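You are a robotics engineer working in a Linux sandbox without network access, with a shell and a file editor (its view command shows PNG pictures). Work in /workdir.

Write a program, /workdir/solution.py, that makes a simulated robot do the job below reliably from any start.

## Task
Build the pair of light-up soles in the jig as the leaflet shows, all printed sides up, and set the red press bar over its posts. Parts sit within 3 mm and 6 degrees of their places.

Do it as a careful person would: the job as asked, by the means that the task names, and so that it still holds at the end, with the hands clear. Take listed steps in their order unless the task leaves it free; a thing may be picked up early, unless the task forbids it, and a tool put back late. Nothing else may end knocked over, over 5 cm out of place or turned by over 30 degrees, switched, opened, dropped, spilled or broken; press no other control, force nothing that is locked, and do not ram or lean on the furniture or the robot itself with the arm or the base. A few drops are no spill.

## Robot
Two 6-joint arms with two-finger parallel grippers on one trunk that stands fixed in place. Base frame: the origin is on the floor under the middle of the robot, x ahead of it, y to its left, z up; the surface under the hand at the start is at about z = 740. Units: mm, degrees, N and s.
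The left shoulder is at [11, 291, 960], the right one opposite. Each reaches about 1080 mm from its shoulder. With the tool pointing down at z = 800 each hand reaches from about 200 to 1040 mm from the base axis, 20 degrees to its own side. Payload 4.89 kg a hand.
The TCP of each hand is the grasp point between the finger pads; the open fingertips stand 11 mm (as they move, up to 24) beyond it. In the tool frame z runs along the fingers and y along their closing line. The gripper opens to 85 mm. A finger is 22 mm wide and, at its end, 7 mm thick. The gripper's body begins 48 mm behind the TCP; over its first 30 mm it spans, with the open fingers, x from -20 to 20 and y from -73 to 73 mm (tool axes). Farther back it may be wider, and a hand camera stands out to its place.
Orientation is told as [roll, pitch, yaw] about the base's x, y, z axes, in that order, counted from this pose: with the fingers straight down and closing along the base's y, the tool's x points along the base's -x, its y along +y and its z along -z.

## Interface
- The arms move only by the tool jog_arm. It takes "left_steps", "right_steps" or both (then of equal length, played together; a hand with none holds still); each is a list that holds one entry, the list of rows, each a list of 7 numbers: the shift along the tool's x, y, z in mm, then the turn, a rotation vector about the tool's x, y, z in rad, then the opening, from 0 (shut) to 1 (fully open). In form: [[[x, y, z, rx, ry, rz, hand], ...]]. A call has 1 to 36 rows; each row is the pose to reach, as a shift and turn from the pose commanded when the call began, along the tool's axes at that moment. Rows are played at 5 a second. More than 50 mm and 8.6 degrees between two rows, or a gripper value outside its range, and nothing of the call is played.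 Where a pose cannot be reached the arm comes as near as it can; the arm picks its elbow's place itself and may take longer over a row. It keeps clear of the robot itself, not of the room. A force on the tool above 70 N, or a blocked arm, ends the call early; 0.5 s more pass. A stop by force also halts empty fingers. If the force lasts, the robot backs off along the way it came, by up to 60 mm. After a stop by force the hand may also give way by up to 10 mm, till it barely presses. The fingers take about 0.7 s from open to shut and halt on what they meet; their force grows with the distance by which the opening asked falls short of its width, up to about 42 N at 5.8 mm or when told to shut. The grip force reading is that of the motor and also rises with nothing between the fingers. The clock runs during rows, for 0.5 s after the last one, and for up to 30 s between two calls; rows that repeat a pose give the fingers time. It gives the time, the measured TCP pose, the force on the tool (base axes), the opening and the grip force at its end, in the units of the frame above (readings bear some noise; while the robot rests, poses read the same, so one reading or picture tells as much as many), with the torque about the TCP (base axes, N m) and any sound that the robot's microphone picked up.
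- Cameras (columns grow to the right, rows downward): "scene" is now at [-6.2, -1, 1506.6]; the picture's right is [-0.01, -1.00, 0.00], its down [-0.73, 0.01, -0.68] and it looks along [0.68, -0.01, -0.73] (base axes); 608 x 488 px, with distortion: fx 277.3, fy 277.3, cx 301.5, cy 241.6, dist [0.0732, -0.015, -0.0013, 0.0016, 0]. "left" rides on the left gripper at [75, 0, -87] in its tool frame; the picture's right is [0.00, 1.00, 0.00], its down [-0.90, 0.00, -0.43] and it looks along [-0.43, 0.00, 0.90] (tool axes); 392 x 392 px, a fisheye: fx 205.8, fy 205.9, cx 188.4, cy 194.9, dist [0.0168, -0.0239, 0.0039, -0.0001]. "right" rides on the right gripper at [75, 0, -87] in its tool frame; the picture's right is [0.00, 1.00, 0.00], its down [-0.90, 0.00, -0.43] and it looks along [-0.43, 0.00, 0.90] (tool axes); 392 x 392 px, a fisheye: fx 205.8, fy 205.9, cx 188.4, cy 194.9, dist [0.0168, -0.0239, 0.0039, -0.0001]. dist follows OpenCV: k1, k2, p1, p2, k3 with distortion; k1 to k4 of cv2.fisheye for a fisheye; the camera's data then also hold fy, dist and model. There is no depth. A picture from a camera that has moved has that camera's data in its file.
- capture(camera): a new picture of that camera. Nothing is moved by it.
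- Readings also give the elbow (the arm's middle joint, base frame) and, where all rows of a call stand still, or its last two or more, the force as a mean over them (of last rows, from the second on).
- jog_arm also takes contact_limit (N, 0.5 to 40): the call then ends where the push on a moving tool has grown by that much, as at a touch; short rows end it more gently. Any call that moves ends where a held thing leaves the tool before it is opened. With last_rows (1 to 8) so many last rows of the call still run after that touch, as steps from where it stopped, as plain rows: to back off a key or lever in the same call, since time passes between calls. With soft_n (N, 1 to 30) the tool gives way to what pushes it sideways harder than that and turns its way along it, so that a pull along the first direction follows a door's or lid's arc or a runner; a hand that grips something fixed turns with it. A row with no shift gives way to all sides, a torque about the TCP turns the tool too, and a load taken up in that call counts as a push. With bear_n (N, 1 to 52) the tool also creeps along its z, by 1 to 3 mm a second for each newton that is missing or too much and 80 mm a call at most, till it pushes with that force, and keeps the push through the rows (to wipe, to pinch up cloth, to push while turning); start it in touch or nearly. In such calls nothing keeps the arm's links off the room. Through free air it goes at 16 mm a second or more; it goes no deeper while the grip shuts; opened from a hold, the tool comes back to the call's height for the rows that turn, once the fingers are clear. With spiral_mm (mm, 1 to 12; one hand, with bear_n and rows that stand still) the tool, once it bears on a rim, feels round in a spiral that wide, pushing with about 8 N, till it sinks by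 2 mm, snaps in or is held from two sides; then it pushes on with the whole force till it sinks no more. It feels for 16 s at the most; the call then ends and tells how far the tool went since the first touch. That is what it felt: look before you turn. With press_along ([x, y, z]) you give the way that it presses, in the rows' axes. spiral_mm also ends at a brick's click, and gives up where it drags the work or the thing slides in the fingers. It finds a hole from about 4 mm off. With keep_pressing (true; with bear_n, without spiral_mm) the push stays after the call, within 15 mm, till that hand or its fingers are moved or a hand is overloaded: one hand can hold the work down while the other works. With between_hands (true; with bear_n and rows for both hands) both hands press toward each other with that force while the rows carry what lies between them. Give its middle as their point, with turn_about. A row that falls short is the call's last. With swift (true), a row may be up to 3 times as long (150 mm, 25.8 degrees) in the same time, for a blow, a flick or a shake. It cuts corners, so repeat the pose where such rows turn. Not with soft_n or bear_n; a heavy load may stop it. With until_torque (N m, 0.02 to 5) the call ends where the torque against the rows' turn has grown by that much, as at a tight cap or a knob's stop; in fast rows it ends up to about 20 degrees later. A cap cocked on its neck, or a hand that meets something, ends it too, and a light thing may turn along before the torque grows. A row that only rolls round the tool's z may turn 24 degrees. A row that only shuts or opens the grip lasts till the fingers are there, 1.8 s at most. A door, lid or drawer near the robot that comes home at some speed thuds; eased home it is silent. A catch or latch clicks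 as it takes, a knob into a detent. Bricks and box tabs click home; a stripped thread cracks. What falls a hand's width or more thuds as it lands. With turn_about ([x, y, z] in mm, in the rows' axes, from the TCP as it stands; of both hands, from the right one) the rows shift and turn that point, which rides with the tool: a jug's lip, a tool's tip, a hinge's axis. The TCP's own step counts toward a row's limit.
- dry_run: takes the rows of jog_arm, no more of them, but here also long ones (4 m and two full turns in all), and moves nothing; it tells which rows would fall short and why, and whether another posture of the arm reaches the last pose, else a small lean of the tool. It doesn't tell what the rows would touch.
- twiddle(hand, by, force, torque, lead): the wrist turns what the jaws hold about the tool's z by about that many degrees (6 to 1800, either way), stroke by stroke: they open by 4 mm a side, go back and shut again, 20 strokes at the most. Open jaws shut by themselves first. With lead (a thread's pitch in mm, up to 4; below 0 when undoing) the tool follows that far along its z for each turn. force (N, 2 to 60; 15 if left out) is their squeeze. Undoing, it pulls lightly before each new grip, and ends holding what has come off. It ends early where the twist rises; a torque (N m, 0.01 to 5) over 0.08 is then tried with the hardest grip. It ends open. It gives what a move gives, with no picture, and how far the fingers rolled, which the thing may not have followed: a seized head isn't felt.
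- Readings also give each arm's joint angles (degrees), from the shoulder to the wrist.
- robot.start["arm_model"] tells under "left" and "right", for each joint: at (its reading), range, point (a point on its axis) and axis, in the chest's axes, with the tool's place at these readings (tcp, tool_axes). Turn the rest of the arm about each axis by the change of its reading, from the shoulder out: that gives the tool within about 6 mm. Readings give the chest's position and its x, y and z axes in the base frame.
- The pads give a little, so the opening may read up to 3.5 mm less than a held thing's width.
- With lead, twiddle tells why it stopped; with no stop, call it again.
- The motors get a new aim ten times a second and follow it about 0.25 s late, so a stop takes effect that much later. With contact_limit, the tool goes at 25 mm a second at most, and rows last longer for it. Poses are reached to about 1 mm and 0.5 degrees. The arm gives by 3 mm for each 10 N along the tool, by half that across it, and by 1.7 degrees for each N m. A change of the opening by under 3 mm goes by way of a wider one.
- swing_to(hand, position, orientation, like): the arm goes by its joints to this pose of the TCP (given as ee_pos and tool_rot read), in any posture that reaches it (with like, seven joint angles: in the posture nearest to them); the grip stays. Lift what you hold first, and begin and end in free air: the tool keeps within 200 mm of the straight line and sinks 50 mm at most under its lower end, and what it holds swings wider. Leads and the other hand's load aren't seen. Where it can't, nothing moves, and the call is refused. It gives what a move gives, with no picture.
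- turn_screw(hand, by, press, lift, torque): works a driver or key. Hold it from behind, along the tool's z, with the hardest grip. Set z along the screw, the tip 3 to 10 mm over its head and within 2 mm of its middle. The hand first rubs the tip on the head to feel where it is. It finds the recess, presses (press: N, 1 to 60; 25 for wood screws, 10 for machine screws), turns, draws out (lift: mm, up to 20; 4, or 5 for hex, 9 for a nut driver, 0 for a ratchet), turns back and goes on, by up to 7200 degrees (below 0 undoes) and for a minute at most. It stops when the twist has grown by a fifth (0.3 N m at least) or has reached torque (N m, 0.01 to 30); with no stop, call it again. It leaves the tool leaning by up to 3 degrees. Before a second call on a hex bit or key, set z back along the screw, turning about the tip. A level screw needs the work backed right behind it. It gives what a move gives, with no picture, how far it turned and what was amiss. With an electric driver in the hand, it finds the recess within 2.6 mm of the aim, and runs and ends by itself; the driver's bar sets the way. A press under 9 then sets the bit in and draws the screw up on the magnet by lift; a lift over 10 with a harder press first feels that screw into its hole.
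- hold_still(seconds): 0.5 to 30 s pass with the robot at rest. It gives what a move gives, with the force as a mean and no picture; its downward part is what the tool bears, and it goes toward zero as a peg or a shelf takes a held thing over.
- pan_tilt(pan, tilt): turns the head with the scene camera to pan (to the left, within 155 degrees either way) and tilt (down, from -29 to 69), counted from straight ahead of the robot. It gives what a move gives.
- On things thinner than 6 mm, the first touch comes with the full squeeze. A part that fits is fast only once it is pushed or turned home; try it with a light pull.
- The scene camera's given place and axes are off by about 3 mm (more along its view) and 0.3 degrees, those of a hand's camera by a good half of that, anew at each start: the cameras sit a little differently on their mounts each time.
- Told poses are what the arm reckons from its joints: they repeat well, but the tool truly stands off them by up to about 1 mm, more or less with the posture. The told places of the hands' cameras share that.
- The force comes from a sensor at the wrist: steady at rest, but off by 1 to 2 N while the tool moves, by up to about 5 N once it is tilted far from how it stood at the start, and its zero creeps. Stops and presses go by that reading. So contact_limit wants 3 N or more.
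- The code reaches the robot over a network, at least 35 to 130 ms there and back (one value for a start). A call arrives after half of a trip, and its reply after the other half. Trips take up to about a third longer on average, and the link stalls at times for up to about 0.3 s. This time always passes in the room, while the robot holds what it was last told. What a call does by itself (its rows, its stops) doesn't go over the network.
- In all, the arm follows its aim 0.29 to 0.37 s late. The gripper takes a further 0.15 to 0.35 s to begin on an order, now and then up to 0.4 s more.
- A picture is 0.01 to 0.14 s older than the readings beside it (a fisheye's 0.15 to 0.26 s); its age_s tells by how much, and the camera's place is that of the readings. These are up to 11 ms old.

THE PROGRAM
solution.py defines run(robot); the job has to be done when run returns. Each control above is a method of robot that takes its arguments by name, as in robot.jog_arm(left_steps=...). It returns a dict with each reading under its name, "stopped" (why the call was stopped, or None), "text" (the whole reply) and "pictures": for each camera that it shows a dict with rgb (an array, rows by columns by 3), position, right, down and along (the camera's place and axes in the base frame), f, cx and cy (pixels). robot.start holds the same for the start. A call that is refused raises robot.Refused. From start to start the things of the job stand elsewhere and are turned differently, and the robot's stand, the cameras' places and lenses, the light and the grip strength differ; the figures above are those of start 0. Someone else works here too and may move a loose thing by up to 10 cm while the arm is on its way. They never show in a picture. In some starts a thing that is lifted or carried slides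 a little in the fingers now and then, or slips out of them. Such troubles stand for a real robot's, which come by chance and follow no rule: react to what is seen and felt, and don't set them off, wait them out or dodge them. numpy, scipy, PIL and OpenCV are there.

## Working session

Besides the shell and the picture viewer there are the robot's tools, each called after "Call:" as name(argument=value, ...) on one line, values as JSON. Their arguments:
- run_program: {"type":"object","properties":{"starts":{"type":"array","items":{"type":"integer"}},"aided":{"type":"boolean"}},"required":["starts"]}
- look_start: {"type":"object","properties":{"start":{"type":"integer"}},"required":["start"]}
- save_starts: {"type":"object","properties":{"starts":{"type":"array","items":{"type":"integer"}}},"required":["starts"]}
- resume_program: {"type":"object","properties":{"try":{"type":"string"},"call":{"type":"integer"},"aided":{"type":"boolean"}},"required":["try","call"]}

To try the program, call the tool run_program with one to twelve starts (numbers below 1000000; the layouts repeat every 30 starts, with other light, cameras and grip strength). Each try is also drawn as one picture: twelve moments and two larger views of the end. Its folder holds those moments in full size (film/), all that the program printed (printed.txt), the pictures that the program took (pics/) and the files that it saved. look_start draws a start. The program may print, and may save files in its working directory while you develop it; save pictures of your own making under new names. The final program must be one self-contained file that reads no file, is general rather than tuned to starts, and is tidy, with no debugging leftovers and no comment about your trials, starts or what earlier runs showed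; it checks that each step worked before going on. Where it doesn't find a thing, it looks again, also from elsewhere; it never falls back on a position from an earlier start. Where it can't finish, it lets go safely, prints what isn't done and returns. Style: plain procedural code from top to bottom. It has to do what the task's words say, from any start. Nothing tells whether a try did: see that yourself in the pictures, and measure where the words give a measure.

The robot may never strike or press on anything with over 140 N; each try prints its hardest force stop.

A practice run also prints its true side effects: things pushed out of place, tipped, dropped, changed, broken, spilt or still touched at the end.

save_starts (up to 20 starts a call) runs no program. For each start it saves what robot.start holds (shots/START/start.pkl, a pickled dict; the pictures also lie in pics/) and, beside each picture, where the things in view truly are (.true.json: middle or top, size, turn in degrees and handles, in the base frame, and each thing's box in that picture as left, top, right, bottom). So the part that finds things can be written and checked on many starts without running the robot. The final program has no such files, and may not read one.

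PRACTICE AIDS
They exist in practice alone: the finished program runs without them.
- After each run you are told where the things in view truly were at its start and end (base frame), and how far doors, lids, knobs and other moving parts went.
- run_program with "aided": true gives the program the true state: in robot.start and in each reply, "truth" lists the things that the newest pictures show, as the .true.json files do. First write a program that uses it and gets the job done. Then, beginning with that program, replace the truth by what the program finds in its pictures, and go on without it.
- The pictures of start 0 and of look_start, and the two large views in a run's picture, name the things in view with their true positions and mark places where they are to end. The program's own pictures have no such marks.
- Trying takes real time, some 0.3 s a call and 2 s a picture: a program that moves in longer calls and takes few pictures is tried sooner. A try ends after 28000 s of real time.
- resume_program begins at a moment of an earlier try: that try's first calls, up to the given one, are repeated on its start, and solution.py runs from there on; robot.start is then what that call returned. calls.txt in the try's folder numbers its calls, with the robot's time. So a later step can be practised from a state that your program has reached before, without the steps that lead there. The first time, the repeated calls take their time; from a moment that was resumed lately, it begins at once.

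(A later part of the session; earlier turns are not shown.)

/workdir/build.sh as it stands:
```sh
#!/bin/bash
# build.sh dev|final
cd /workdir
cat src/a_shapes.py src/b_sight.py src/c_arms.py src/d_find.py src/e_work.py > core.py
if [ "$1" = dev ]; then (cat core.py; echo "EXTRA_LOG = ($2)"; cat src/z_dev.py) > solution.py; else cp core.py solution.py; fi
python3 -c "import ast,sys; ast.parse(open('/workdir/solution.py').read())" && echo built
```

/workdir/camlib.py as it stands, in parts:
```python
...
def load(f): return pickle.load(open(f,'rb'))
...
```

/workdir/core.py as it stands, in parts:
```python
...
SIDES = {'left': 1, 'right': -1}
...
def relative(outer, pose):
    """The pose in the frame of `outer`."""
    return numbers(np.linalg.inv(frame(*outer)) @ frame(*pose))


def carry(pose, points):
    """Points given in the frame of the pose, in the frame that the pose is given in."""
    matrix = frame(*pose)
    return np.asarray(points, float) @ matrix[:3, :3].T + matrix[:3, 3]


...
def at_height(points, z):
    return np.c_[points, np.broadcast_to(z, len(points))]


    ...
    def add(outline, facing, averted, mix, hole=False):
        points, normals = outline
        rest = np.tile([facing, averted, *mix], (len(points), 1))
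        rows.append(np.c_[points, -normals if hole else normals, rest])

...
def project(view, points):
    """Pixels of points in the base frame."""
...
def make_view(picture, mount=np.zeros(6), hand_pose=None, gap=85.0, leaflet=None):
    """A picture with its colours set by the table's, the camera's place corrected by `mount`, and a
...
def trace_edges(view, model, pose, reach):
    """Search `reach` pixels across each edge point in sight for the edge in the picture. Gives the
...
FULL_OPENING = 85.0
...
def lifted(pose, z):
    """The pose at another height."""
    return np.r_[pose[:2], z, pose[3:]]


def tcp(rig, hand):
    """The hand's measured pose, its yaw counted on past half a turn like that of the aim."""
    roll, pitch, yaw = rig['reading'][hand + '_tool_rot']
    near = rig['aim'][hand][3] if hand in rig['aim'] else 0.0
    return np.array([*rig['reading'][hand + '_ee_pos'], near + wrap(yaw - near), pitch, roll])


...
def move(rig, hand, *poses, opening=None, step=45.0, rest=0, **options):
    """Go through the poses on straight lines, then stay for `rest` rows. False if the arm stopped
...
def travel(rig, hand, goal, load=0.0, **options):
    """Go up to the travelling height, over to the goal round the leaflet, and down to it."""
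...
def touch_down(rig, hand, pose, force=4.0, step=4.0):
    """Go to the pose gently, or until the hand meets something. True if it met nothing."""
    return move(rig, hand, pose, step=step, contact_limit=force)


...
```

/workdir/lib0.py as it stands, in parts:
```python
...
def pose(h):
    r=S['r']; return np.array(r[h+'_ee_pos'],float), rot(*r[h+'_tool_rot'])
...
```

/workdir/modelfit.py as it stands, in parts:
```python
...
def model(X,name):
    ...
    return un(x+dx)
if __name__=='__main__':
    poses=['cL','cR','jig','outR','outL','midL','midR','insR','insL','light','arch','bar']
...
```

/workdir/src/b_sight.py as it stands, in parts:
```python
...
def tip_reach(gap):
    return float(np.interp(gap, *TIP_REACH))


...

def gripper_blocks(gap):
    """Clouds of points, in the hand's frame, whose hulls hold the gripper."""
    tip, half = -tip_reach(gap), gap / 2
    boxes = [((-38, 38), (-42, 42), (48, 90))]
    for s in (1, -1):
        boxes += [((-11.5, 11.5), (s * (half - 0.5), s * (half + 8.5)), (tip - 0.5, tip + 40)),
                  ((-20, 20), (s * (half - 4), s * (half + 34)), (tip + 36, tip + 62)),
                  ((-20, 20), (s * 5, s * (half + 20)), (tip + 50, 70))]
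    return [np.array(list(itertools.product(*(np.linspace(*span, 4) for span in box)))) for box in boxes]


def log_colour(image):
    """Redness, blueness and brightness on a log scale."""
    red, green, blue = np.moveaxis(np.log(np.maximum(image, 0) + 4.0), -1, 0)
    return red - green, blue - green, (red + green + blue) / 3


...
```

View /workdir/runs/006_start0/film.png

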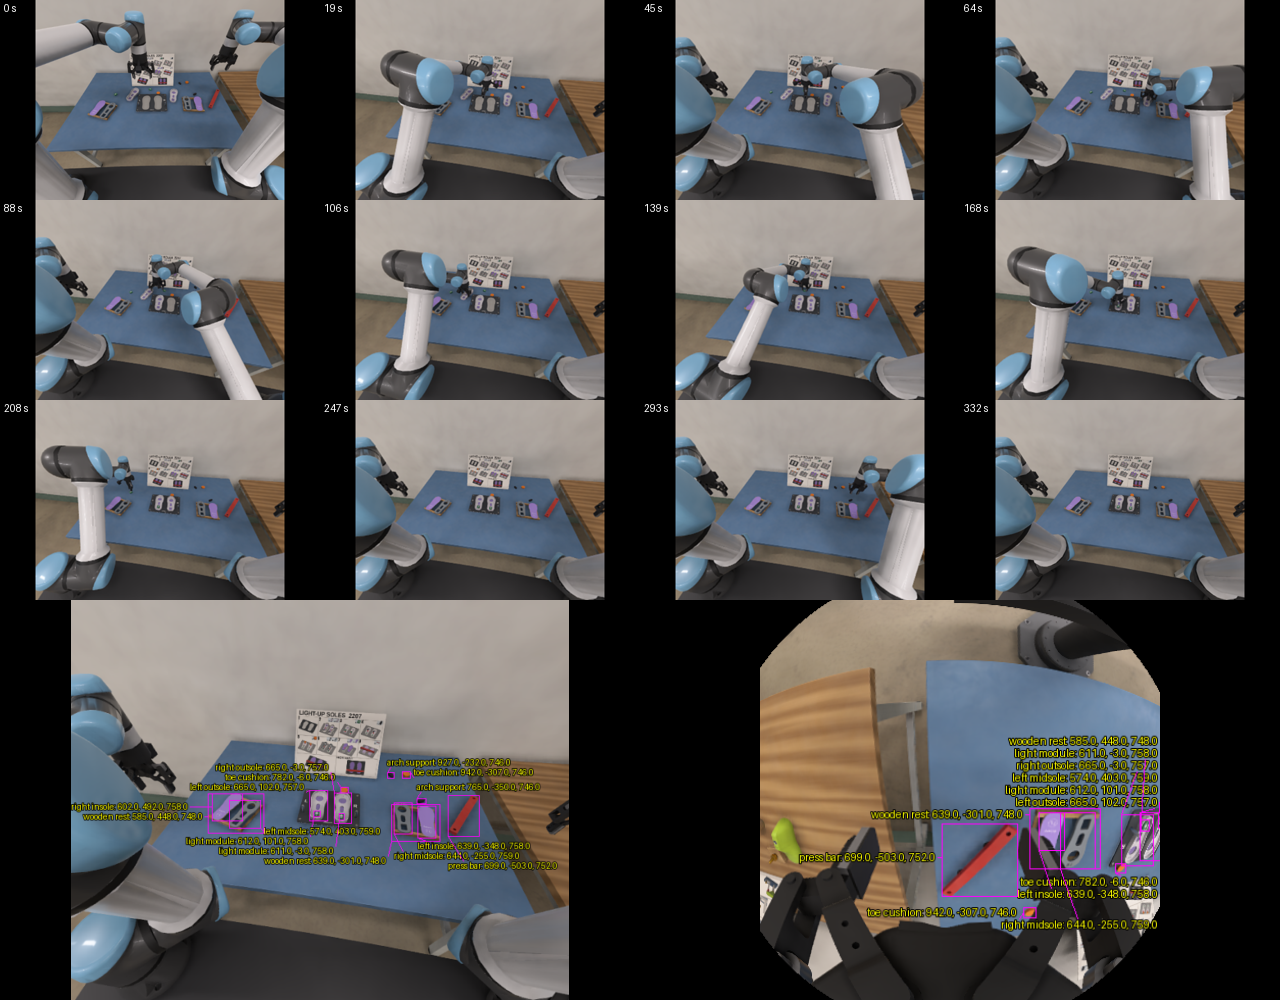

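```bash
cd /workdir; head -20 runs/006_start0/calls.txt | cut -c1-200; cat > src/x_aim.py <<'EOF'
np.set_printoptions(precision=2, suppress=True, linewidth=220)
def run(robot):
    start = robot.start
    rig = dict(robot=robot, reading=start, aim={}, opening={hand: FULL_OPENING for hand in SIDES},
               mount={hand: np.zeros(6) for hand in SIDES}, jig={}, leaflet=None, head_shift=np.zeros(2),
               outsoles={}, done=[], failed_grasps=[],
               shoulders={hand: np.add(start['chest position'], start['arm_model'][hand]['point'][0]) for hand in SIDES})
    for hand in SIDES: rig['aim'][hand] = tcp(rig, hand)
    h = 'left'
    def probe(tag):
        base = rig['aim'][h].copy()
        for d in ((0,0,90), (0,-200,90), (0,200,90), (250,0,90), (0,0,90)):
            p = base + [*d,0,0,0]
            move(rig, h, p, rest=1)
            print(tag, d, tcp(rig, h) - p, rig['reading']['t'])
    P = np.array([450, 250, 780, 20, 0, 0.])
    travel(rig, h, P, opening=5, rest=2)
    print('err', tcp(rig, h) - P)
    for k, g in enumerate(([450.5, 250.5, 755, 20.8, 0.8, -0.5], [449.5, 250, 755, 19.2, -0.6, 0.6])):
        move(rig, h, P, rest=1)
        g = np.array(g, float)
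        move(rig, h, lifted(g, 772), step=3.)
        print('pre', tcp(rig, h) - rig['aim'][h])
        touch_down(rig, h, g, step=1.5)
        print('stop: measured - goal', tcp(rig, h) - g, rig['reading']['text'] if k == 0 else '')
        probe('after stop')
        p = rig['aim'][h]
        t = rig['reading']['t']
        rig['reading'] = robot.swing_to(hand=h, position=p[:3].tolist(), orientation=p[:2:-1].tolist(), like=rig['reading']['left_joint angles'])
        print('swing', tcp(rig, h) - p, rig['reading']['t'] - t, rig['reading']['text'] if k == 0 else '')
        rig['aim'][h] = p - [0,0,0,0,0,0]
        base = p.copy()
        for d in ((0,-200,0), (0,200,0), (250,0,0), (0,0,0)):
            q = base + [*d,0,0,0]
            move(rig, h, q, rest=1)
            print('after swing', d, tcp(rig, h) - q)
    for i in range(12): print('.' * 200)
EOF
cat core.py src/x_aim.py > solution.py
```

```text
1 1.5 s jog_arm
2 4.4 s jog_arm
3 5.3 s jog_arm
4 7.4 s jog_arm
5 8.5 s pan_tilt
6 9.6 s hold_still
7 9.6 s capture
8 14.3 s jog_arm
9 14.4 s capture
10 19.3 s jog_arm
11 20.8 s jog_arm
12 20.8 s capture
13 24.3 s jog_arm
14 24.4 s capture
15 26.5 s jog_arm
16 28.8 s jog_arm
17 29.8 s jog_arm
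18 30.8 s jog_arm
19 34.1 s jog_arm
20 38.4 s jog_arm
```

Call:
run_program(starts=[0,30,60])

```text
start 0: the program ran to its end; ended at 53 s after 27 calls; force stops 0; side effects: none; picture: runs/007_start0/film.png
truly, at the start (base frame, mm): left outsole middle [746.0, -147.0, 749.0], turned -100.0 degrees; light module middle [838.0, 73.0, 746.0], turned 161.0 degrees; arch support middle [765.0, -350.0, 746.0], turned -150.0 degrees; toe cushion middle [782.0, -6.0, 746.0], turned -85.0 degrees; left midsole middle [574.0, 403.0, 759.0], turned -109.0 degrees; left insole middle [639.0, -348.0, 758.0], turned -95.0 degrees; right outsole middle [767.0, 232.0, 749.0], turned -112.0 degrees; light module middle [769.0, 394.0, 746.0], turned -139.0 degrees; arch support middle [927.0, -232.0, 746.0], turned 124.0 degrees; toe cushion middle [942.0, -307.0, 746.0], turned -72.0 degrees; right midsole middle [644.0, -255.0, 759.0], turned -92.0 degrees; right insole middle [602.0, 492.0, 758.0], turned -106.0 degrees; press bar middle [699.0, -503.0, 752.0], turned -34.0 degrees; wooden rest middle [639.0, -301.0, 748.0], turned -93.0 degrees
truly, at the end (base frame, mm): left outsole middle [746.0, -147.0, 749.0], turned -100.0 degrees; light module middle [838.0, 73.0, 746.0], turned 161.0 degrees; arch support middle [765.0, -350.0, 746.0], turned -150.0 degrees; toe cushion middle [782.0, -6.0, 746.0], turned -85.0 degrees; left midsole middle [574.0, 403.0, 759.0], turned -109.0 degrees; left insole middle [639.0, -348.0, 758.0], turned -95.0 degrees; right outsole middle [767.0, 232.0, 749.0], turned -112.0 degrees; light module middle [769.0, 394.0, 746.0], turned -139.0 degrees; arch support middle [927.0, -232.0, 746.0], turned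 124.0 degrees; toe cushion middle [942.0, -307.0, 746.0], turned -72.0 degrees; right midsole middle [644.0, -255.0, 759.0], turned -92.0 degrees; right insole middle [602.0, 492.0, 758.0], turned -106.0 degrees; press bar middle [699.0, -503.0, 752.0], turned -34.0 degrees; wooden rest middle [585.0, 448.0, 748.0], turned -108.0 degrees; wooden rest middle [639.0, -301.0, 748.0], turned -93.0 degrees
) [-0.2 -0.1 -0.1  0.   0.   0. ]
after swing (0, 0, 0) [-0.7 -0.3  0.2  0.  -0.1 -0.1]
........................................................................................................................................................................................................
........................................................................................................................................................................................................
........................................................................................................................................................................................................
........................................................................................................................................................................................................
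........................................................................................................................................................................................................
........................................................................................................................................................................................................
........................................................................................................................................................................................................
........................................................................................................................................................................................................
........................................................................................................................................................................................................
........................................................................................................................................................................................................
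........................................................................................................................................................................................................
........................................................................................................................................................................................................

start 30: the program ran to its end; ended at 54 s after 27 calls; force stops 0; side effects: none; picture: runs/007_start30/film.png
truly, at the start (base frame, mm): left outsole middle [747.0, -147.0, 749.0], turned -100.0 degrees; light module middle [838.0, 73.0, 746.0], turned 161.0 degrees; arch support middle [765.0, -350.0, 746.0], turned -150.0 degrees; toe cushion middle [782.0, -6.0, 746.0], turned -85.0 degrees; left midsole middle [574.0, 403.0, 759.0], turned -109.0 degrees; left insole middle [639.0, -348.0, 758.0], turned -95.0 degrees; right outsole middle [767.0, 233.0, 749.0], turned -112.0 degrees; light module middle [769.0, 395.0, 746.0], turned -139.0 degrees; arch support middle [928.0, -232.0, 746.0], turned 124.0 degrees; toe cushion middle [942.0, -307.0, 746.0], turned -72.0 degrees; right midsole middle [644.0, -255.0, 759.0], turned -92.0 degrees; right insole middle [602.0, 492.0, 758.0], turned -106.0 degrees; press bar middle [699.0, -503.0, 752.0], turned -34.0 degrees; wooden rest middle [639.0, -301.0, 748.0], turned -93.0 degrees; leaflet middle [989.0, 50.0, 873.0], turned -90.0 degrees; wooden rest middle [585.0, 448.0, 748.0], turned -108.0 degrees
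truly, at the end (base frame, mm): left outsole middle [747.0, -147.0, 749.0], turned -100.0 degrees; light module middle [838.0, 73.0, 746.0], turned 161.0 degrees; arch support middle [765.0, -350.0, 746.0], turned -150.0 degrees; toe cushion middle [782.0, -6.0, 746.0], turned -85.0 degrees; left midsole middle [574.0, 403.0, 759.0], turned -109.0 degrees; left insole middle [639.0, -348.0, 758.0], turned -95.0 degrees; right outsole middle [767.0, 233.0, 749.0], turned -112.0 degrees; light module middle [769.0, 395.0, 746.0], turned -139.0 degrees; arch support middle [928.0, -232.0, 746.0], turned 124.0 degrees; toe cushion middle [942.0, -307.0, 746.0], turned -72.0 degrees; right midsole middle [644.0, -255.0, 759.0], turned -92.0 degrees; right insole middle [602.0, 492.0, 758.0], turned -106.0 degrees; press bar middle [699.0, -503.0, 752.0], turned -34.0 degrees; wooden rest middle [585.0, 448.0, 748.0], turned -108.0 degrees; wooden rest middle [639.0, -301.0, 748.0], turned -93.0 degrees
) [-0.2  0.1  0.1  0.   0.   0.1]
after swing (0, 0, 0) [-0.1 -0.4 -0.4  0.  -0.1  0. ]
........................................................................................................................................................................................................
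........................................................................................................................................................................................................
........................................................................................................................................................................................................
........................................................................................................................................................................................................
........................................................................................................................................................................................................
........................................................................................................................................................................................................
........................................................................................................................................................................................................
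........................................................................................................................................................................................................
........................................................................................................................................................................................................
........................................................................................................................................................................................................
........................................................................................................................................................................................................
........................................................................................................................................................................................................

start 60: the program ran to its end; ended at 55 s after 27 calls; force stops 0; side effects: none; picture: runs/007_start60/film.png
truly, at the start (base frame, mm): left outsole middle [746.0, -147.0, 749.0], turned -100.0 degrees; light module middle [838.0, 73.0, 746.0], turned 161.0 degrees; arch support middle [765.0, -350.0, 746.0], turned -150.0 degrees; toe cushion middle [782.0, -6.0, 746.0], turned -85.0 degrees; left midsole middle [574.0, 403.0, 759.0], turned -109.0 degrees; left insole middle [639.0, -348.0, 758.0], turned -95.0 degrees; right outsole middle [767.0, 232.0, 749.0], turned -112.0 degrees; light module middle [769.0, 394.0, 746.0], turned -139.0 degrees; arch support middle [927.0, -232.0, 746.0], turned 124.0 degrees; toe cushion middle [942.0, -307.0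, 746.0], turned -72.0 degrees; right midsole middle [644.0, -255.0, 759.0], turned -92.0 degrees; right insole middle [602.0, 492.0, 758.0], turned -106.0 degrees; press bar middle [699.0, -503.0, 752.0], turned -34.0 degrees; wooden rest middle [639.0, -301.0, 748.0], turned -93.0 degrees; wooden rest middle [585.0, 448.0, 748.0], turned -108.0 degrees; leaflet middle [989.0, 50.0, 873.0], turned -90.0 degrees
truly, at the end (base frame, mm): left outsole middle [746.0, -147.0, 749.0], turned -100.0 degrees; light module middle [838.0, 73.0, 746.0], turned 161.0 degrees; arch support middle [765.0, -350.0, 746.0], turned -150.0 degrees; toe cushion middle [782.0, -6.0, 746.0], turned -85.0 degrees; left midsole middle [574.0, 403.0, 759.0], turned -109.0 degrees; left insole middle [639.0, -348.0, 758.0], turned -95.0 degrees; right outsole middle [767.0, 232.0, 749.0], turned -112.0 degrees; light module middle [769.0, 394.0, 746.0], turned -139.0 degrees; arch support middle [927.0, -232.0, 746.0], turned 124.0 degrees; toe cushion middle [942.0, -307.0, 746.0], turned -72.0 degrees; right midsole middle [644.0, -255.0, 759.0], turned -92.0 degrees; right insole middle [602.0, 492.0, 758.0], turned -106.0 degrees; press bar middle [699.0, -503.0, 752.0], turned -34.0 degrees; wooden rest middle [585.0, 448.0, 748.0], turned -108.0 degrees; wooden rest middle [639.0, -301.0, 748.0], turned -93.0 degrees
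) [-0.4  0.  -0.1  0.1  0.2  0. ]
after swing (0, 0, 0) [ 0.2  0.2 -0.1  0.1  0.   0. ]
........................................................................................................................................................................................................
........................................................................................................................................................................................................
........................................................................................................................................................................................................
........................................................................................................................................................................................................
........................................................................................................................................................................................................
........................................................................................................................................................................................................
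........................................................................................................................................................................................................
........................................................................................................................................................................................................
........................................................................................................................................................................................................
........................................................................................................................................................................................................
........................................................................................................................................................................................................
........................................................................................................................................................................................................
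```

```bash
cd /workdir; ls -la --time-style=full-iso runs | tail -5; for d in runs/007* runs/008*; do grep -v '^\.\.\.' $d/printed.txt | cut -c1-400; done
```

```text
drwxr-xr-x 4 agent agent 4096 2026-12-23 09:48:27.631546419 +0000 005_start0
drwxr-xr-x 4 agent agent 4096 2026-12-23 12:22:37.691884502 +0000 006_start0
drwxr-xr-x 4 agent agent 4096 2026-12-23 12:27:14.875894633 +0000 007_start0
drwxr-xr-x 4 agent agent 4096 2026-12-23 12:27:14.643894624 +0000 007_start30
drwxr-xr-x 4 agent agent 4096 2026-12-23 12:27:16.631894697 +0000 007_start60
err [-0.6 -0.4 -0.2  0.  -0.2  0. ]
pre [-0.2 -0.4  0.  -0.3 -0.2  0.2]
stop: measured - goal [-0.4 -0.4  9.1 -0.3 -0.2  0.2] t: 7.4
left_ee_pos: [450.1, 250.1, 764.1]
left_tool_rot: [-0.3, 0.6, 20.5]
left_contact_force: [0.3, -0.1, 0.7]
left_wrist_torque: [0.01, 0.05, 0.01]
left_finger_gap: 5.6
left_finger_force: 0.0
left_joint angles: [4.9, 19.0, 0.0, 135.9, 154.5, 89.5, 25.4]
left_elbow: [198.1, 401.0, 1362.1]
right_ee_pos: [666.1, -410.4, 1075.5]
right_tool_rot: [0.0, 0.0, 0.0]
right_contact_force: [-0.5, 0.3, -0.4]
right_wrist_torque: [-0.04, -0.07, 0.0]
right_finger_gap: 85.2
right_finger_force: 0.1
right_joint angles: [-11.9, 14.0, 0.0, 84.0, 98.0, 90.0, -11.9]
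right_elbow: [161.9, -434.1, 1371.9]
left joints allow a turn about the tool's z of: [200.0, -150.0]
chest position: [-0.1, 0.1, 959.9]
chest axes: [[1.0, 0.0, 0.0], [0.0, 1.0, 0.0], [0.0, 0.0, 1.0]]
head pan, tilt: [-0.7, 46.8]
stopped in row 8 (left hand): the force on the tool changed by as much as was asked; the commanded pose now lies on the row's line, as far along as the tool got
after stop (0, 0, 90) [0.7 0.7 0.  0.5 0.1 0. ] 8.7
after stop (0, -200, 90) [1.  0.8 1.  0.5 0.2 0.1] 10.6
after stop (0, 200, 90) [-1.   0.4 -1.2  0.5  0.2 -0.1] 13.3
after stop (250, 0, 90) [ 0.8  2.2 -1.3  0.5  0.2  0.1] 15.8
after stop (0, 0, 90) [0.3 0.7 0.  0.5 0.1 0. ] 17.9
swing [0.4 0.6 0.  0.  0.2 0. ] 0.9000000000000021 t: 18.8
left_ee_pos: [450.5, 250.7, 854.1]
left_tool_rot: [-0.3, 0.8, 20.5]
left_contact_force: [0.5, -0.1, 0.2]
left_wrist_torque: [0.01, 0.07, -0.01]
left_finger_gap: 5.6
left_finger_force: 0.2
left_joint angles: [4.7, 5.1, 0.0, 131.8, 136.4, 89.4, 25.2]
left_elbow: [96.9, 410.1, 1383.0]
right_ee_pos: [666.1, -410.5, 1075.5]
right_tool_rot: [0.0, 0.0, 0.0]
right_contact_force: [-0.1, 0.4, 0.0]
right_wrist_torque: [-0.05, -0.01, 0.01]
right_finger_gap: 85.2
right_finger_force: 0.1
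right_joint angles: [-11.9, 14.0, 0.0, 84.0, 98.0, 90.0, -11.9]
right_elbow: [161.9, -434.1, 1371.9]
chest position: [-0.1, 0.1, 959.9]
chest axes: [[1.0, 0.0, 0.0], [0.0, 1.0, 0.0], [0.0, 0.0, 1.0]]
head pan, tilt: [-0.7, 46.8]
after swing (0, -200, 0) [-0.3  0.3 -0.3  0.   0.1  0.1]
after swing (0, 200, 0) [ 0.   0.1 -0.1  0.   0.2 -0.1]
after swing (250, 0, 0) [ 0.1 -0.4 -0.1  0.   0.2  0.1]
after swing (0, 0, 0) [0.2 0.  0.1 0.  0.1 0. ]
pre [-0.3  0.5 -0.2  0.2  0.  -0.2]
stop: measured - goal [-0.1 -0.1  9.   0.2  0.  -0.2] 
after stop (0, 0, 90) [-0.2  0.1  0.1  0.  -0.1 -0.1] 33.9
after stop (0, -200, 90) [-1.   0.1 -0.7  0.   0.   0.1] 35.8
after stop (0, 200, 90) [ 1.   0.3  0.4  0.   0.  -0.1] 38.5
after stop (250, 0, 90) [-0.2 -1.1 -0.4  0.   0.   0. ] 41.0
after stop (0, 0, 90) [-0.1  0.1  0.1  0.  -0.1 -0.1] 43.1
swing [0.1 0.1 0.  0.  0.  0. ] 0.8999999999999986 
after swing (0, -200, 0) [ 0.   0.5 -0.3  0.   0.   0.1]
after swing (0, 200, 0) [-0.7  0.3 -0.2  0.   0.  -0.1]
after swing (250, 0, 0) [-0.2 -0.1 -0.1  0.   0.   0. ]
after swing (0, 0, 0) [-0.7 -0.3  0.2  0.  -0.1 -0.1]
err [-0.1  0.   0.3  0.1 -0.1  0.2]
pre [-0.5  0.  -0.1 -0.1  0.   0. ]
stop: measured - goal [-0.3 -0.3  9.5 -0.1  0.   0. ] t: 7.3
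left_ee_pos: [450.2, 250.2, 764.5]
left_tool_rot: [-0.5, 0.8, 20.7]
left_contact_force: [-0.2, 0.0, 1.2]
left_wrist_torque: [0.01, -0.03, 0.0]
left_finger_gap: 4.7
left_finger_force: 0.0
left_joint angles: [4.6, 18.9, 0.0, 135.9, 154.3, 89.2, 25.4]
left_elbow: [196.8, 402.0, 1362.0]
right_ee_pos: [550.3, -352.3, 1045.6]
right_tool_rot: [0.0, 0.0, 0.0]
right_contact_force: [-0.4, 1.2, 0.3]
right_wrist_torque: [-0.15, -0.05, -0.02]
right_finger_gap: 85.3
right_finger_force: 0.0
right_joint angles: [-7.8, -0.4, 0.0, 104.8, 104.4, 90.0, -7.8]
right_elbow: [57.9, -413.1, 1385.0]
left joints allow a turn about the tool's z of: [200.0, -150.0]
chest position: [-0.0, 0.1, 960.0]
chest axes: [[1.0, 0.0, 0.0], [0.0, 1.0, 0.0], [0.0, 0.0, 1.0]]
head pan, tilt: [-0.3, 47.2]
stopped in row 8 (left hand): the force on the tool changed by as much as was asked; the commanded pose now lies on the row's line, as far along as the tool got
after stop (0, 0, 90) [ 0.   0.3  0.1  0.1  0.  -0.1] 8.7
after stop (0, -200, 90) [ 0.2  0.3 -0.7  0.   0.   0.1] 10.6
after stop (0, 200, 90) [-0.9 -0.3  0.   0.   0.1 -0.2] 13.4
after stop (250, 0, 90) [ 0.3  0.2 -0.1  0.   0.1  0. ] 15.9
after stop (0, 0, 90) [ 0.1  0.4  0.3  0.1  0.  -0.1] 18.1
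swing [ 0.3  0.4  0.3  0.   0.  -0.1] 0.8999999999999986 t: 19.0
left_ee_pos: [450.5, 250.6, 854.8]
left_tool_rot: [-0.6, 0.8, 20.7]
left_contact_force: [-0.2, -0.2, 0.4]
left_wrist_torque: [0.05, -0.04, -0.01]
left_finger_gap: 4.7
left_finger_force: 0.1
left_joint angles: [4.6, 4.9, 0.0, 131.9, 136.3, 89.1, 25.3]
left_elbow: [96.0, 409.9, 1382.9]
right_ee_pos: [550.3, -352.3, 1045.6]
right_tool_rot: [0.0, 0.0, 0.0]
right_contact_force: [0.4, 0.3, 0.3]
right_wrist_torque: [-0.03, 0.07, 0.01]
right_finger_gap: 85.3
right_finger_force: 0.1
right_joint angles: [-7.8, -0.4, 0.0, 104.8, 104.4, 90.0, -7.8]
right_elbow: [57.9, -413.1, 1385.0]
chest position: [-0.0, 0.1, 960.0]
chest axes: [[1.0, 0.0, 0.0], [0.0, 1.0, 0.0], [0.0, 0.0, 1.0]]
head pan, tilt: [-0.3, 47.2]
after swing (0, -200, 0) [-0.5  0.  -0.3  0.   0.   0.1]
after swing (0, 200, 0) [-0.5 -0.2 -0.1  0.   0.1 -0.2]
after swing (250, 0, 0) [ 0.4 -0.2  0.   0.   0.1  0. ]
after swing (0, 0, 0) [ 0.   0.2  0.2  0.1 -0.1 -0.1]
pre [ 0.1 -0.4 -0.1  0.   0.1  0. ]
stop: measured - goal [ 0.1 -0.2  9.4  0.   0.2  0. ] 
after stop (0, 0, 90) [-0.2 -0.2  0.2  0.  -0.1  0. ] 34.6
after stop (0, -200, 90) [-0.7 -0.5 -0.9  0.  -0.1  0.1] 36.6
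after stop (0, 200, 90) [-0.5  0.2  0.3  0.   0.  -0.1] 39.3
after stop (250, 0, 90) [-0.2 -0.1  0.6  0.   0.   0.1] 41.8
after stop (0, 0, 90) [-0.7 -0.4 -0.4  0.  -0.1  0. ] 44.0
swing [-0.3 -0.3 -0.5  0.   0.   0. ] 0.8999999999999986 
after swing (0, -200, 0) [-0.5 -0.6 -0.3  0.  -0.1  0.1]
after swing (0, 200, 0) [-0.3 -0.3  0.2  0.   0.  -0.1]
after swing (250, 0, 0) [-0.2  0.1  0.1  0.   0.   0.1]
after swing (0, 0, 0) [-0.1 -0.4 -0.4  0.  -0.1  0. ]
err [-0.1  0.6  0.4 -0.3  0.1  0. ]
pre [-0.5  0.3 -0.2 -0.2  0.   0.2]
stop: measured - goal [-0.4  0.3  9.2 -0.2  0.   0.2] t: 7.3
left_ee_pos: [450.1, 250.8, 764.2]
left_tool_rot: [-0.3, 0.8, 20.6]
left_contact_force: [-0.2, 0.2, 1.4]
left_wrist_torque: [-0.02, -0.03, 0.0]
left_finger_gap: 4.4
left_finger_force: 0.1
left_joint angles: [4.7, 19.0, 0.0, 135.8, 154.3, 89.4, 25.3]
left_elbow: [197.1, 401.9, 1361.8]
right_ee_pos: [634.7, -322.1, 1010.2]
right_tool_rot: [0.0, 0.0, 0.0]
right_contact_force: [0.0, 0.0, -0.3]
right_wrist_torque: [0.01, 0.0, -0.01]
right_finger_gap: 85.3
right_finger_force: 0.1
right_joint angles: [-3.6, 12.9, 0.0, 95.2, 108.1, 90.0, -3.6]
right_elbow: [155.0, -418.8, 1373.9]
left joints allow a turn about the tool's z of: [200.0, -150.0]
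chest position: [0.1, 0.0, 960.1]
chest axes: [[1.0, 0.0, 0.0], [0.0, 1.0, 0.0], [0.0, 0.0, 1.0]]
head pan, tilt: [-0.1, 45.8]
stopped in row 8 (left hand): the force on the tool changed by as much as was asked; the commanded pose now lies on the row's line, as far along as the tool got
after stop (0, 0, 90) [ 0.4  0.2 -0.3  0.  -0.1 -0.1] 8.8
after stop (0, -200, 90) [ 0.7  0.1 -0.2  0.  -0.1  0. ] 10.7
after stop (0, 200, 90) [-0.8  0.1 -0.8 -0.1  0.  -0.2] 13.5
after stop (250, 0, 90) [ 0.   0.9 -0.3 -0.1  0.   0. ] 16.1
after stop (0, 0, 90) [-0.1  0.  -0.7  0.  -0.1 -0.1] 18.2
swing [0.1 0.2 0.1 0.  0.  0. ] 1.0 t: 19.2
left_ee_pos: [450.2, 251.0, 854.3]
left_tool_rot: [-0.3, 0.8, 20.6]
left_contact_force: [0.0, -0.2, 0.0]
left_wrist_torque: [0.03, 0.0, 0.0]
left_finger_gap: 4.4
left_finger_force: 0.1
left_joint angles: [4.7, 5.0, 0.0, 131.9, 136.3, 89.4, 25.2]
left_elbow: [96.0, 409.9, 1383.1]
right_ee_pos: [634.7, -322.2, 1010.3]
right_tool_rot: [0.0, 0.0, 0.0]
right_contact_force: [0.0, -0.3, -0.2]
right_wrist_torque: [0.06, 0.0, -0.01]
right_finger_gap: 85.3
right_finger_force: 0.0
right_joint angles: [-3.6, 12.9, 0.0, 95.2, 108.1, 90.0, -3.6]
right_elbow: [155.0, -418.8, 1373.9]
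chest position: [0.1, 0.0, 960.1]
chest axes: [[1.0, 0.0, 0.0], [0.0, 1.0, 0.0], [0.0, 0.0, 1.0]]
head pan, tilt: [-0.1, 45.8]
after swing (0, -200, 0) [-0.2 -0.6 -0.2  0.  -0.1  0. ]
after swing (0, 200, 0) [-0.2  0.1  0.1 -0.1  0.  -0.2]
after swing (250, 0, 0) [ 0.  -0.3 -0.5 -0.1  0.   0. ]
after swing (0, 0, 0) [ 0.2 -0.2 -0.2  0.  -0.1 -0.1]
pre [-0.4  0.2  0.   0.2  0.  -0.3]
stop: measured - goal [ 0.   0.1  9.1  0.2  0.  -0.3] 
after stop (0, 0, 90) [-0.4 -0.2 -0.4  0.   0.   0. ] 34.8
after stop (0, -200, 90) [-0.8 -0.6 -1.5 -0.4  0.   0.4] 36.8
after stop (0, 200, 90) [ 0.1 -0.6  1.  -0.4  0.   0.2] 39.5
after stop (250, 0, 90) [-0.1 -2.  -0.8 -0.4  0.   0.4] 42.1
after stop (0, 0, 90) [-0.4 -0.5 -0.7 -0.4 -0.1  0.3] 44.2
swing [-0.2  0.1  0.1  0.1  0.   0.3] 1.0 
after swing (0, -200, 0) [-0.9 -0.1 -0.5  0.1  0.1  0.1]
after swing (0, 200, 0) [-0.5  0.   0.4  0.1  0.2 -0.1]
after swing (250, 0, 0) [-0.4  0.  -0.1  0.1  0.2  0. ]
after swing (0, 0, 0) [ 0.2  0.2 -0.1  0.1  0.   0. ]grep: runs/008*/printed.txt: No such file or directory
```

```bash
cd /workdir; cat > ov.py <<'EOF'
"""ov.py RUN view[:k] ... : overlay of the k-th fit whose last view is `view`"""
import sys, pickle, numpy as np, cv2
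import core as C
def load_view(run, n):
    pic, a, k = pickle.load(open(f'{run}/view{n}.pkl', 'rb'))
    return C.make_view(pic, *a, **k), pic
def overlay(view, model, pose, size=480, pad=14, raw=None, marks=True):
    pts, found, across, hit = C.trace_edges(view, model, pose[:6], 1.5)
    eye = C.relative(pose[:6], view['camera'][:3, 3])[:2]
    facing = ((eye - model[:, :2]) * model[:, 2:4]).sum(1) > 0
    allp = C.at_height(model[:, :2], np.where(facing, model[:, 4], model[:, 5])); allp = allp[np.isfinite(allp[:, 2])]
    px = C.project(view, C.carry(pose[:6], allp))
    lo, hi = np.maximum(px.min(0) - pad, 0), np.minimum(px.max(0) + pad, view['image'].shape[1::-1])
    c, r = (lo + hi) / 2, (hi - lo).max() / 2
    s = size / (2 * r)
    M = np.array([[s, 0, size / 2 - s * c[0]], [0, s, size / 2 - s * c[1]]])
    img = cv2.warpAffine(np.clip(view['image'], 0, 255).astype(np.uint8), M, (size, size), flags=cv2.INTER_CUBIC)
    if marks:
        m = cv2.warpAffine(view['clear'] * 255, M, (size, size), flags=cv2.INTER_NEAREST)
        cs, _ = cv2.findContours(m, cv2.RETR_LIST, cv2.CHAIN_APPROX_NONE); cv2.drawContours(img, cs, -1, (0, 255, 255), 1)
        for p in px: cv2.circle(img, tuple(np.round((M @ [*p, 1]) * 8).astype(int)), 10, (255, 0, 0), -1, cv2.LINE_AA, 3)
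        for p in found[hit]: cv2.circle(img, tuple(np.round((M @ [*p, 1]) * 8).astype(int)), 8, (255, 255, 0), -1, cv2.LINE_AA, 3)
    return img
def sheet(tiles, cols=3, path='v/m.png'):
    while len(tiles) % cols: tiles.append(np.zeros_like(tiles[0]))
    cv2.imwrite(path, np.vstack([np.hstack(tiles[i:i + cols]) for i in range(0, len(tiles), cols)])[..., ::-1])
if __name__ == '__main__':
    import glob
    run = glob.glob(f'runs/{sys.argv[1]}*')[0]
    fits = pickle.load(open(f'{run}/fits.pkl', 'rb'))
    tiles = []
    for a in sys.argv[2:]:
        raw = a.endswith('r'); a = a.rstrip('r')
        n, k = (list(map(int, a.split(':'))) + [0])[:2]
        v, pic = load_view(run, n)
        fs = [f for f in fits if f[0][-1][0] == n]
        if not fs or k == 99:
            img = cv2.resize(np.clip(v['image'], 0, 255).astype(np.uint8), (480, 480), interpolation=cv2.INTER_CUBIC); q = 0
        else:
            f = fs[k]; v['camera'] = f[0][-1][1]; q = f[5][1]
            img = overlay(v, f[1], f[5][0], marks=not raw)
        cv2.putText(img, f'{a} q={q:.2f}', (4, 16), 0, 0.5, (255, 255, 255), 1); tiles.append(img)
    sheet(tiles, min(3, len(tiles)))
EOF
python3 ov.py 006 19:0 21:0 23:0 23:0r 23:2 24:0
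```

```text
(no output)
```

View /workdir/v/m.png

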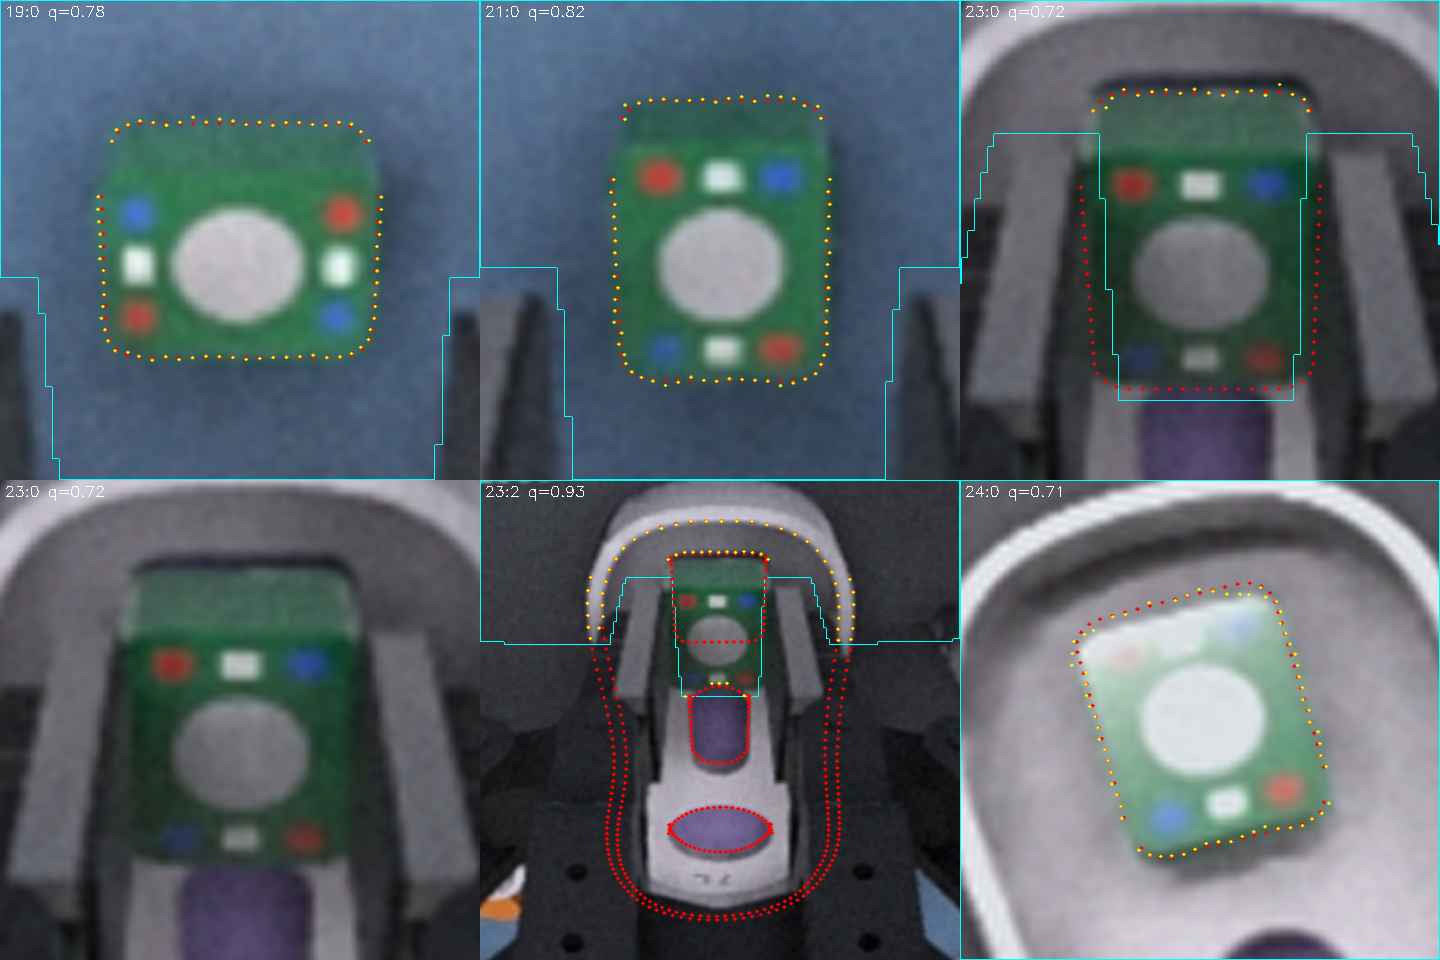

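```bash
cd /workdir; cat > t_mask.py <<'EOF'
import sys, pickle, numpy as np, cv2, core as C, ov
def tile(run, n):
    v, pic = ov.load_view(run, n)
    s = 3
    img = cv2.resize(np.clip(255*(np.clip(v['image'],0,255)/255)**0.6, 0, 255).astype(np.uint8), None, fx=s, fy=s, interpolation=cv2.INTER_CUBIC)
    m = cv2.resize(v['clear'] * 255, None, fx=s, fy=s, interpolation=cv2.INTER_NEAREST)
    cs, _ = cv2.findContours(m, cv2.RETR_LIST, cv2.CHAIN_APPROX_NONE); cv2.drawContours(img, cs, -1, (0, 255, 255), 1)
    return img[170*s:, 70*s:310*s]
ov.sheet([tile('runs/006_start0', int(n)) for n in sys.argv[1:]], 2)
EOF
python3 t_mask.py 25 10 26 22
```

```text
(no output)
```

View /workdir/v/m.png

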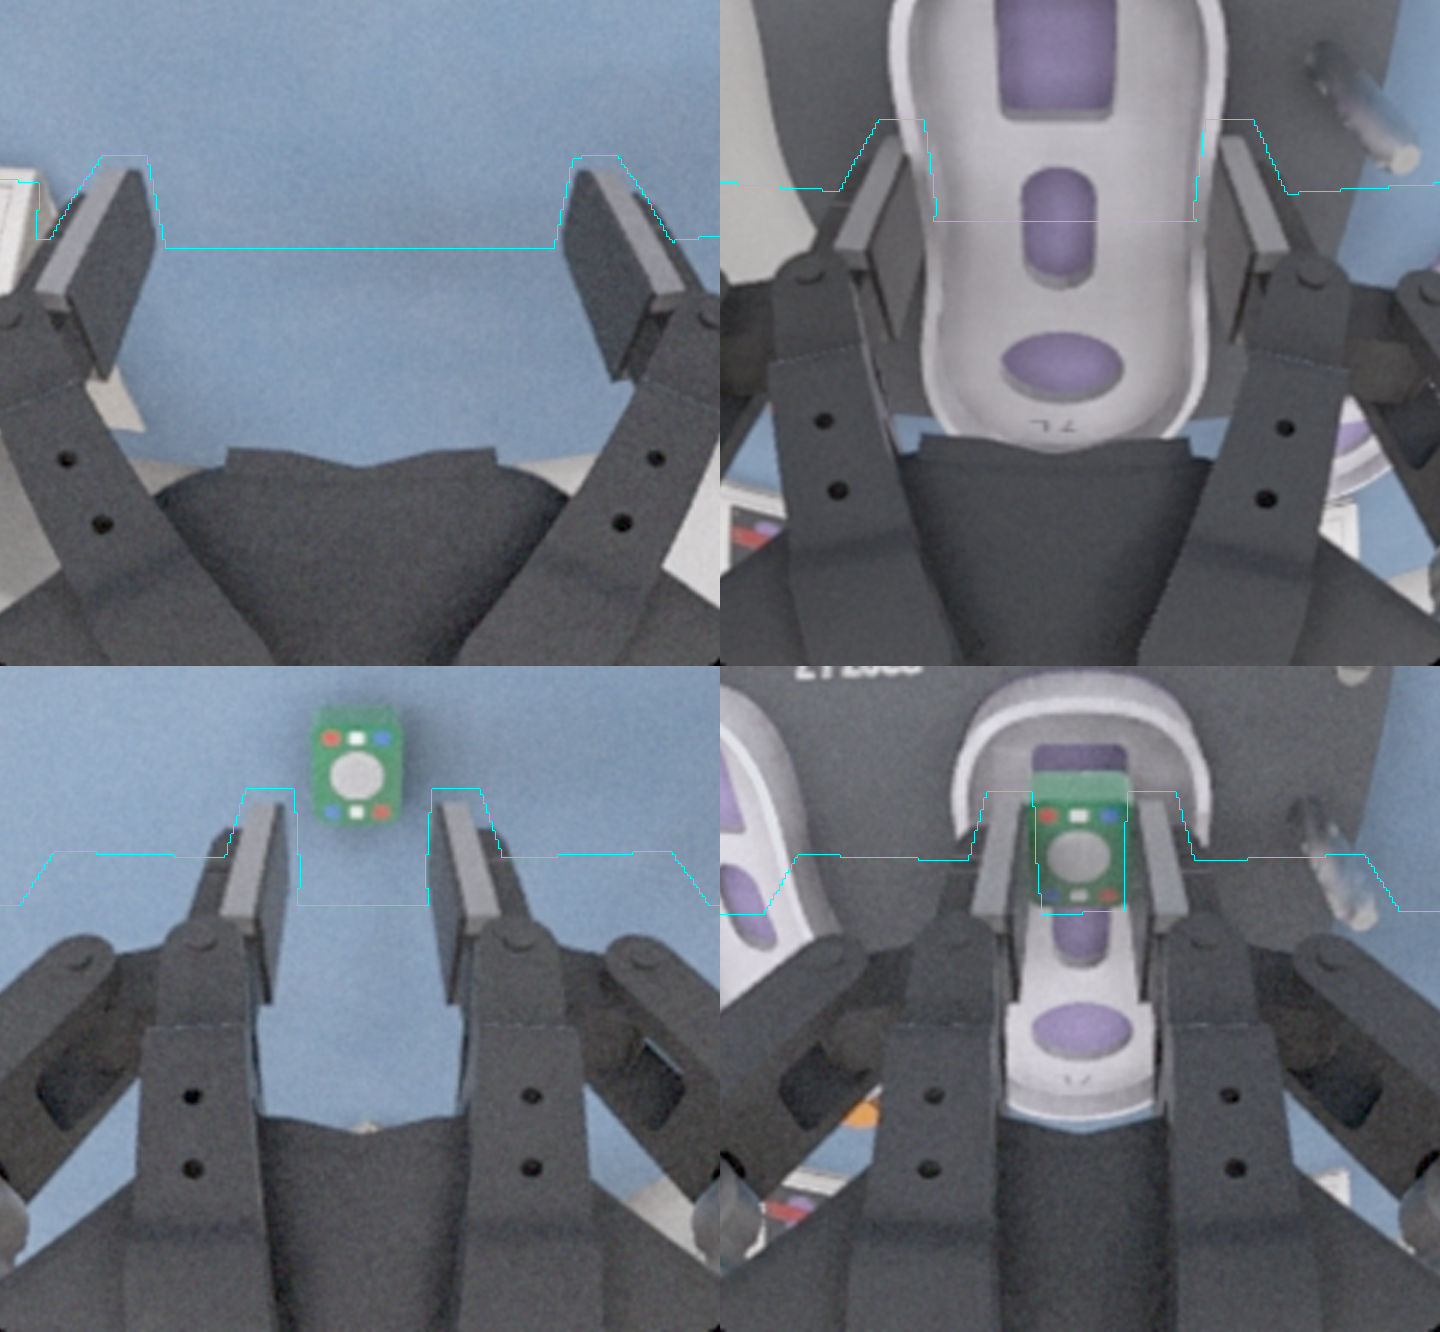

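```bash
cd /workdir; python3 - <<'EOF'
import re
s=open('src/b_sight.py').read()
old=s[s.index("def gripper_blocks(gap):"):s.index("def log_colour")]
new='''def gripper_blocks(gap):
    """Clouds of points, in the hand's frame, whose hulls hold the gripper."""
    def box(half_x, y, z):
        return np.array(list(itertools.product((-half_x, half_x), np.linspace(*y, 4), np.linspace(*z, 4))))

    tip, half = -tip_reach(gap), gap / 2
    pad = box(11.2, (half - 0.2, half + 7.5), (tip, tip + 38))
    pad_back = box(7.0, (half + 5, half + 13), (tip + 12, tip + 38))
    joint = box(14.0, (half + 2.5, half + 16), (tip + 38, tip + 52))
    inner_link = np.vstack([box(20, (half + 3, half + 16), (tip + 50, tip + 56)), box(20, (8, 22), (62, 80))])
    outer_link = np.vstack([box(14, (half + 10, half + 36), (tip + 43, tip + 60)), box(14, (30, 70), (55, 85))])
    finger = [pad, pad_back, joint, inner_link, outer_link]
    return [box(20, (-45, 45), (53, 90))] + finger + [block * [1, -1, 1] for block in finger]


'''
open('src/b_sight.py','w').write(s.replace(old,new))
EOF
./build.sh dev; python3 t_mask.py 25 10 26 22
```

```text
built
```

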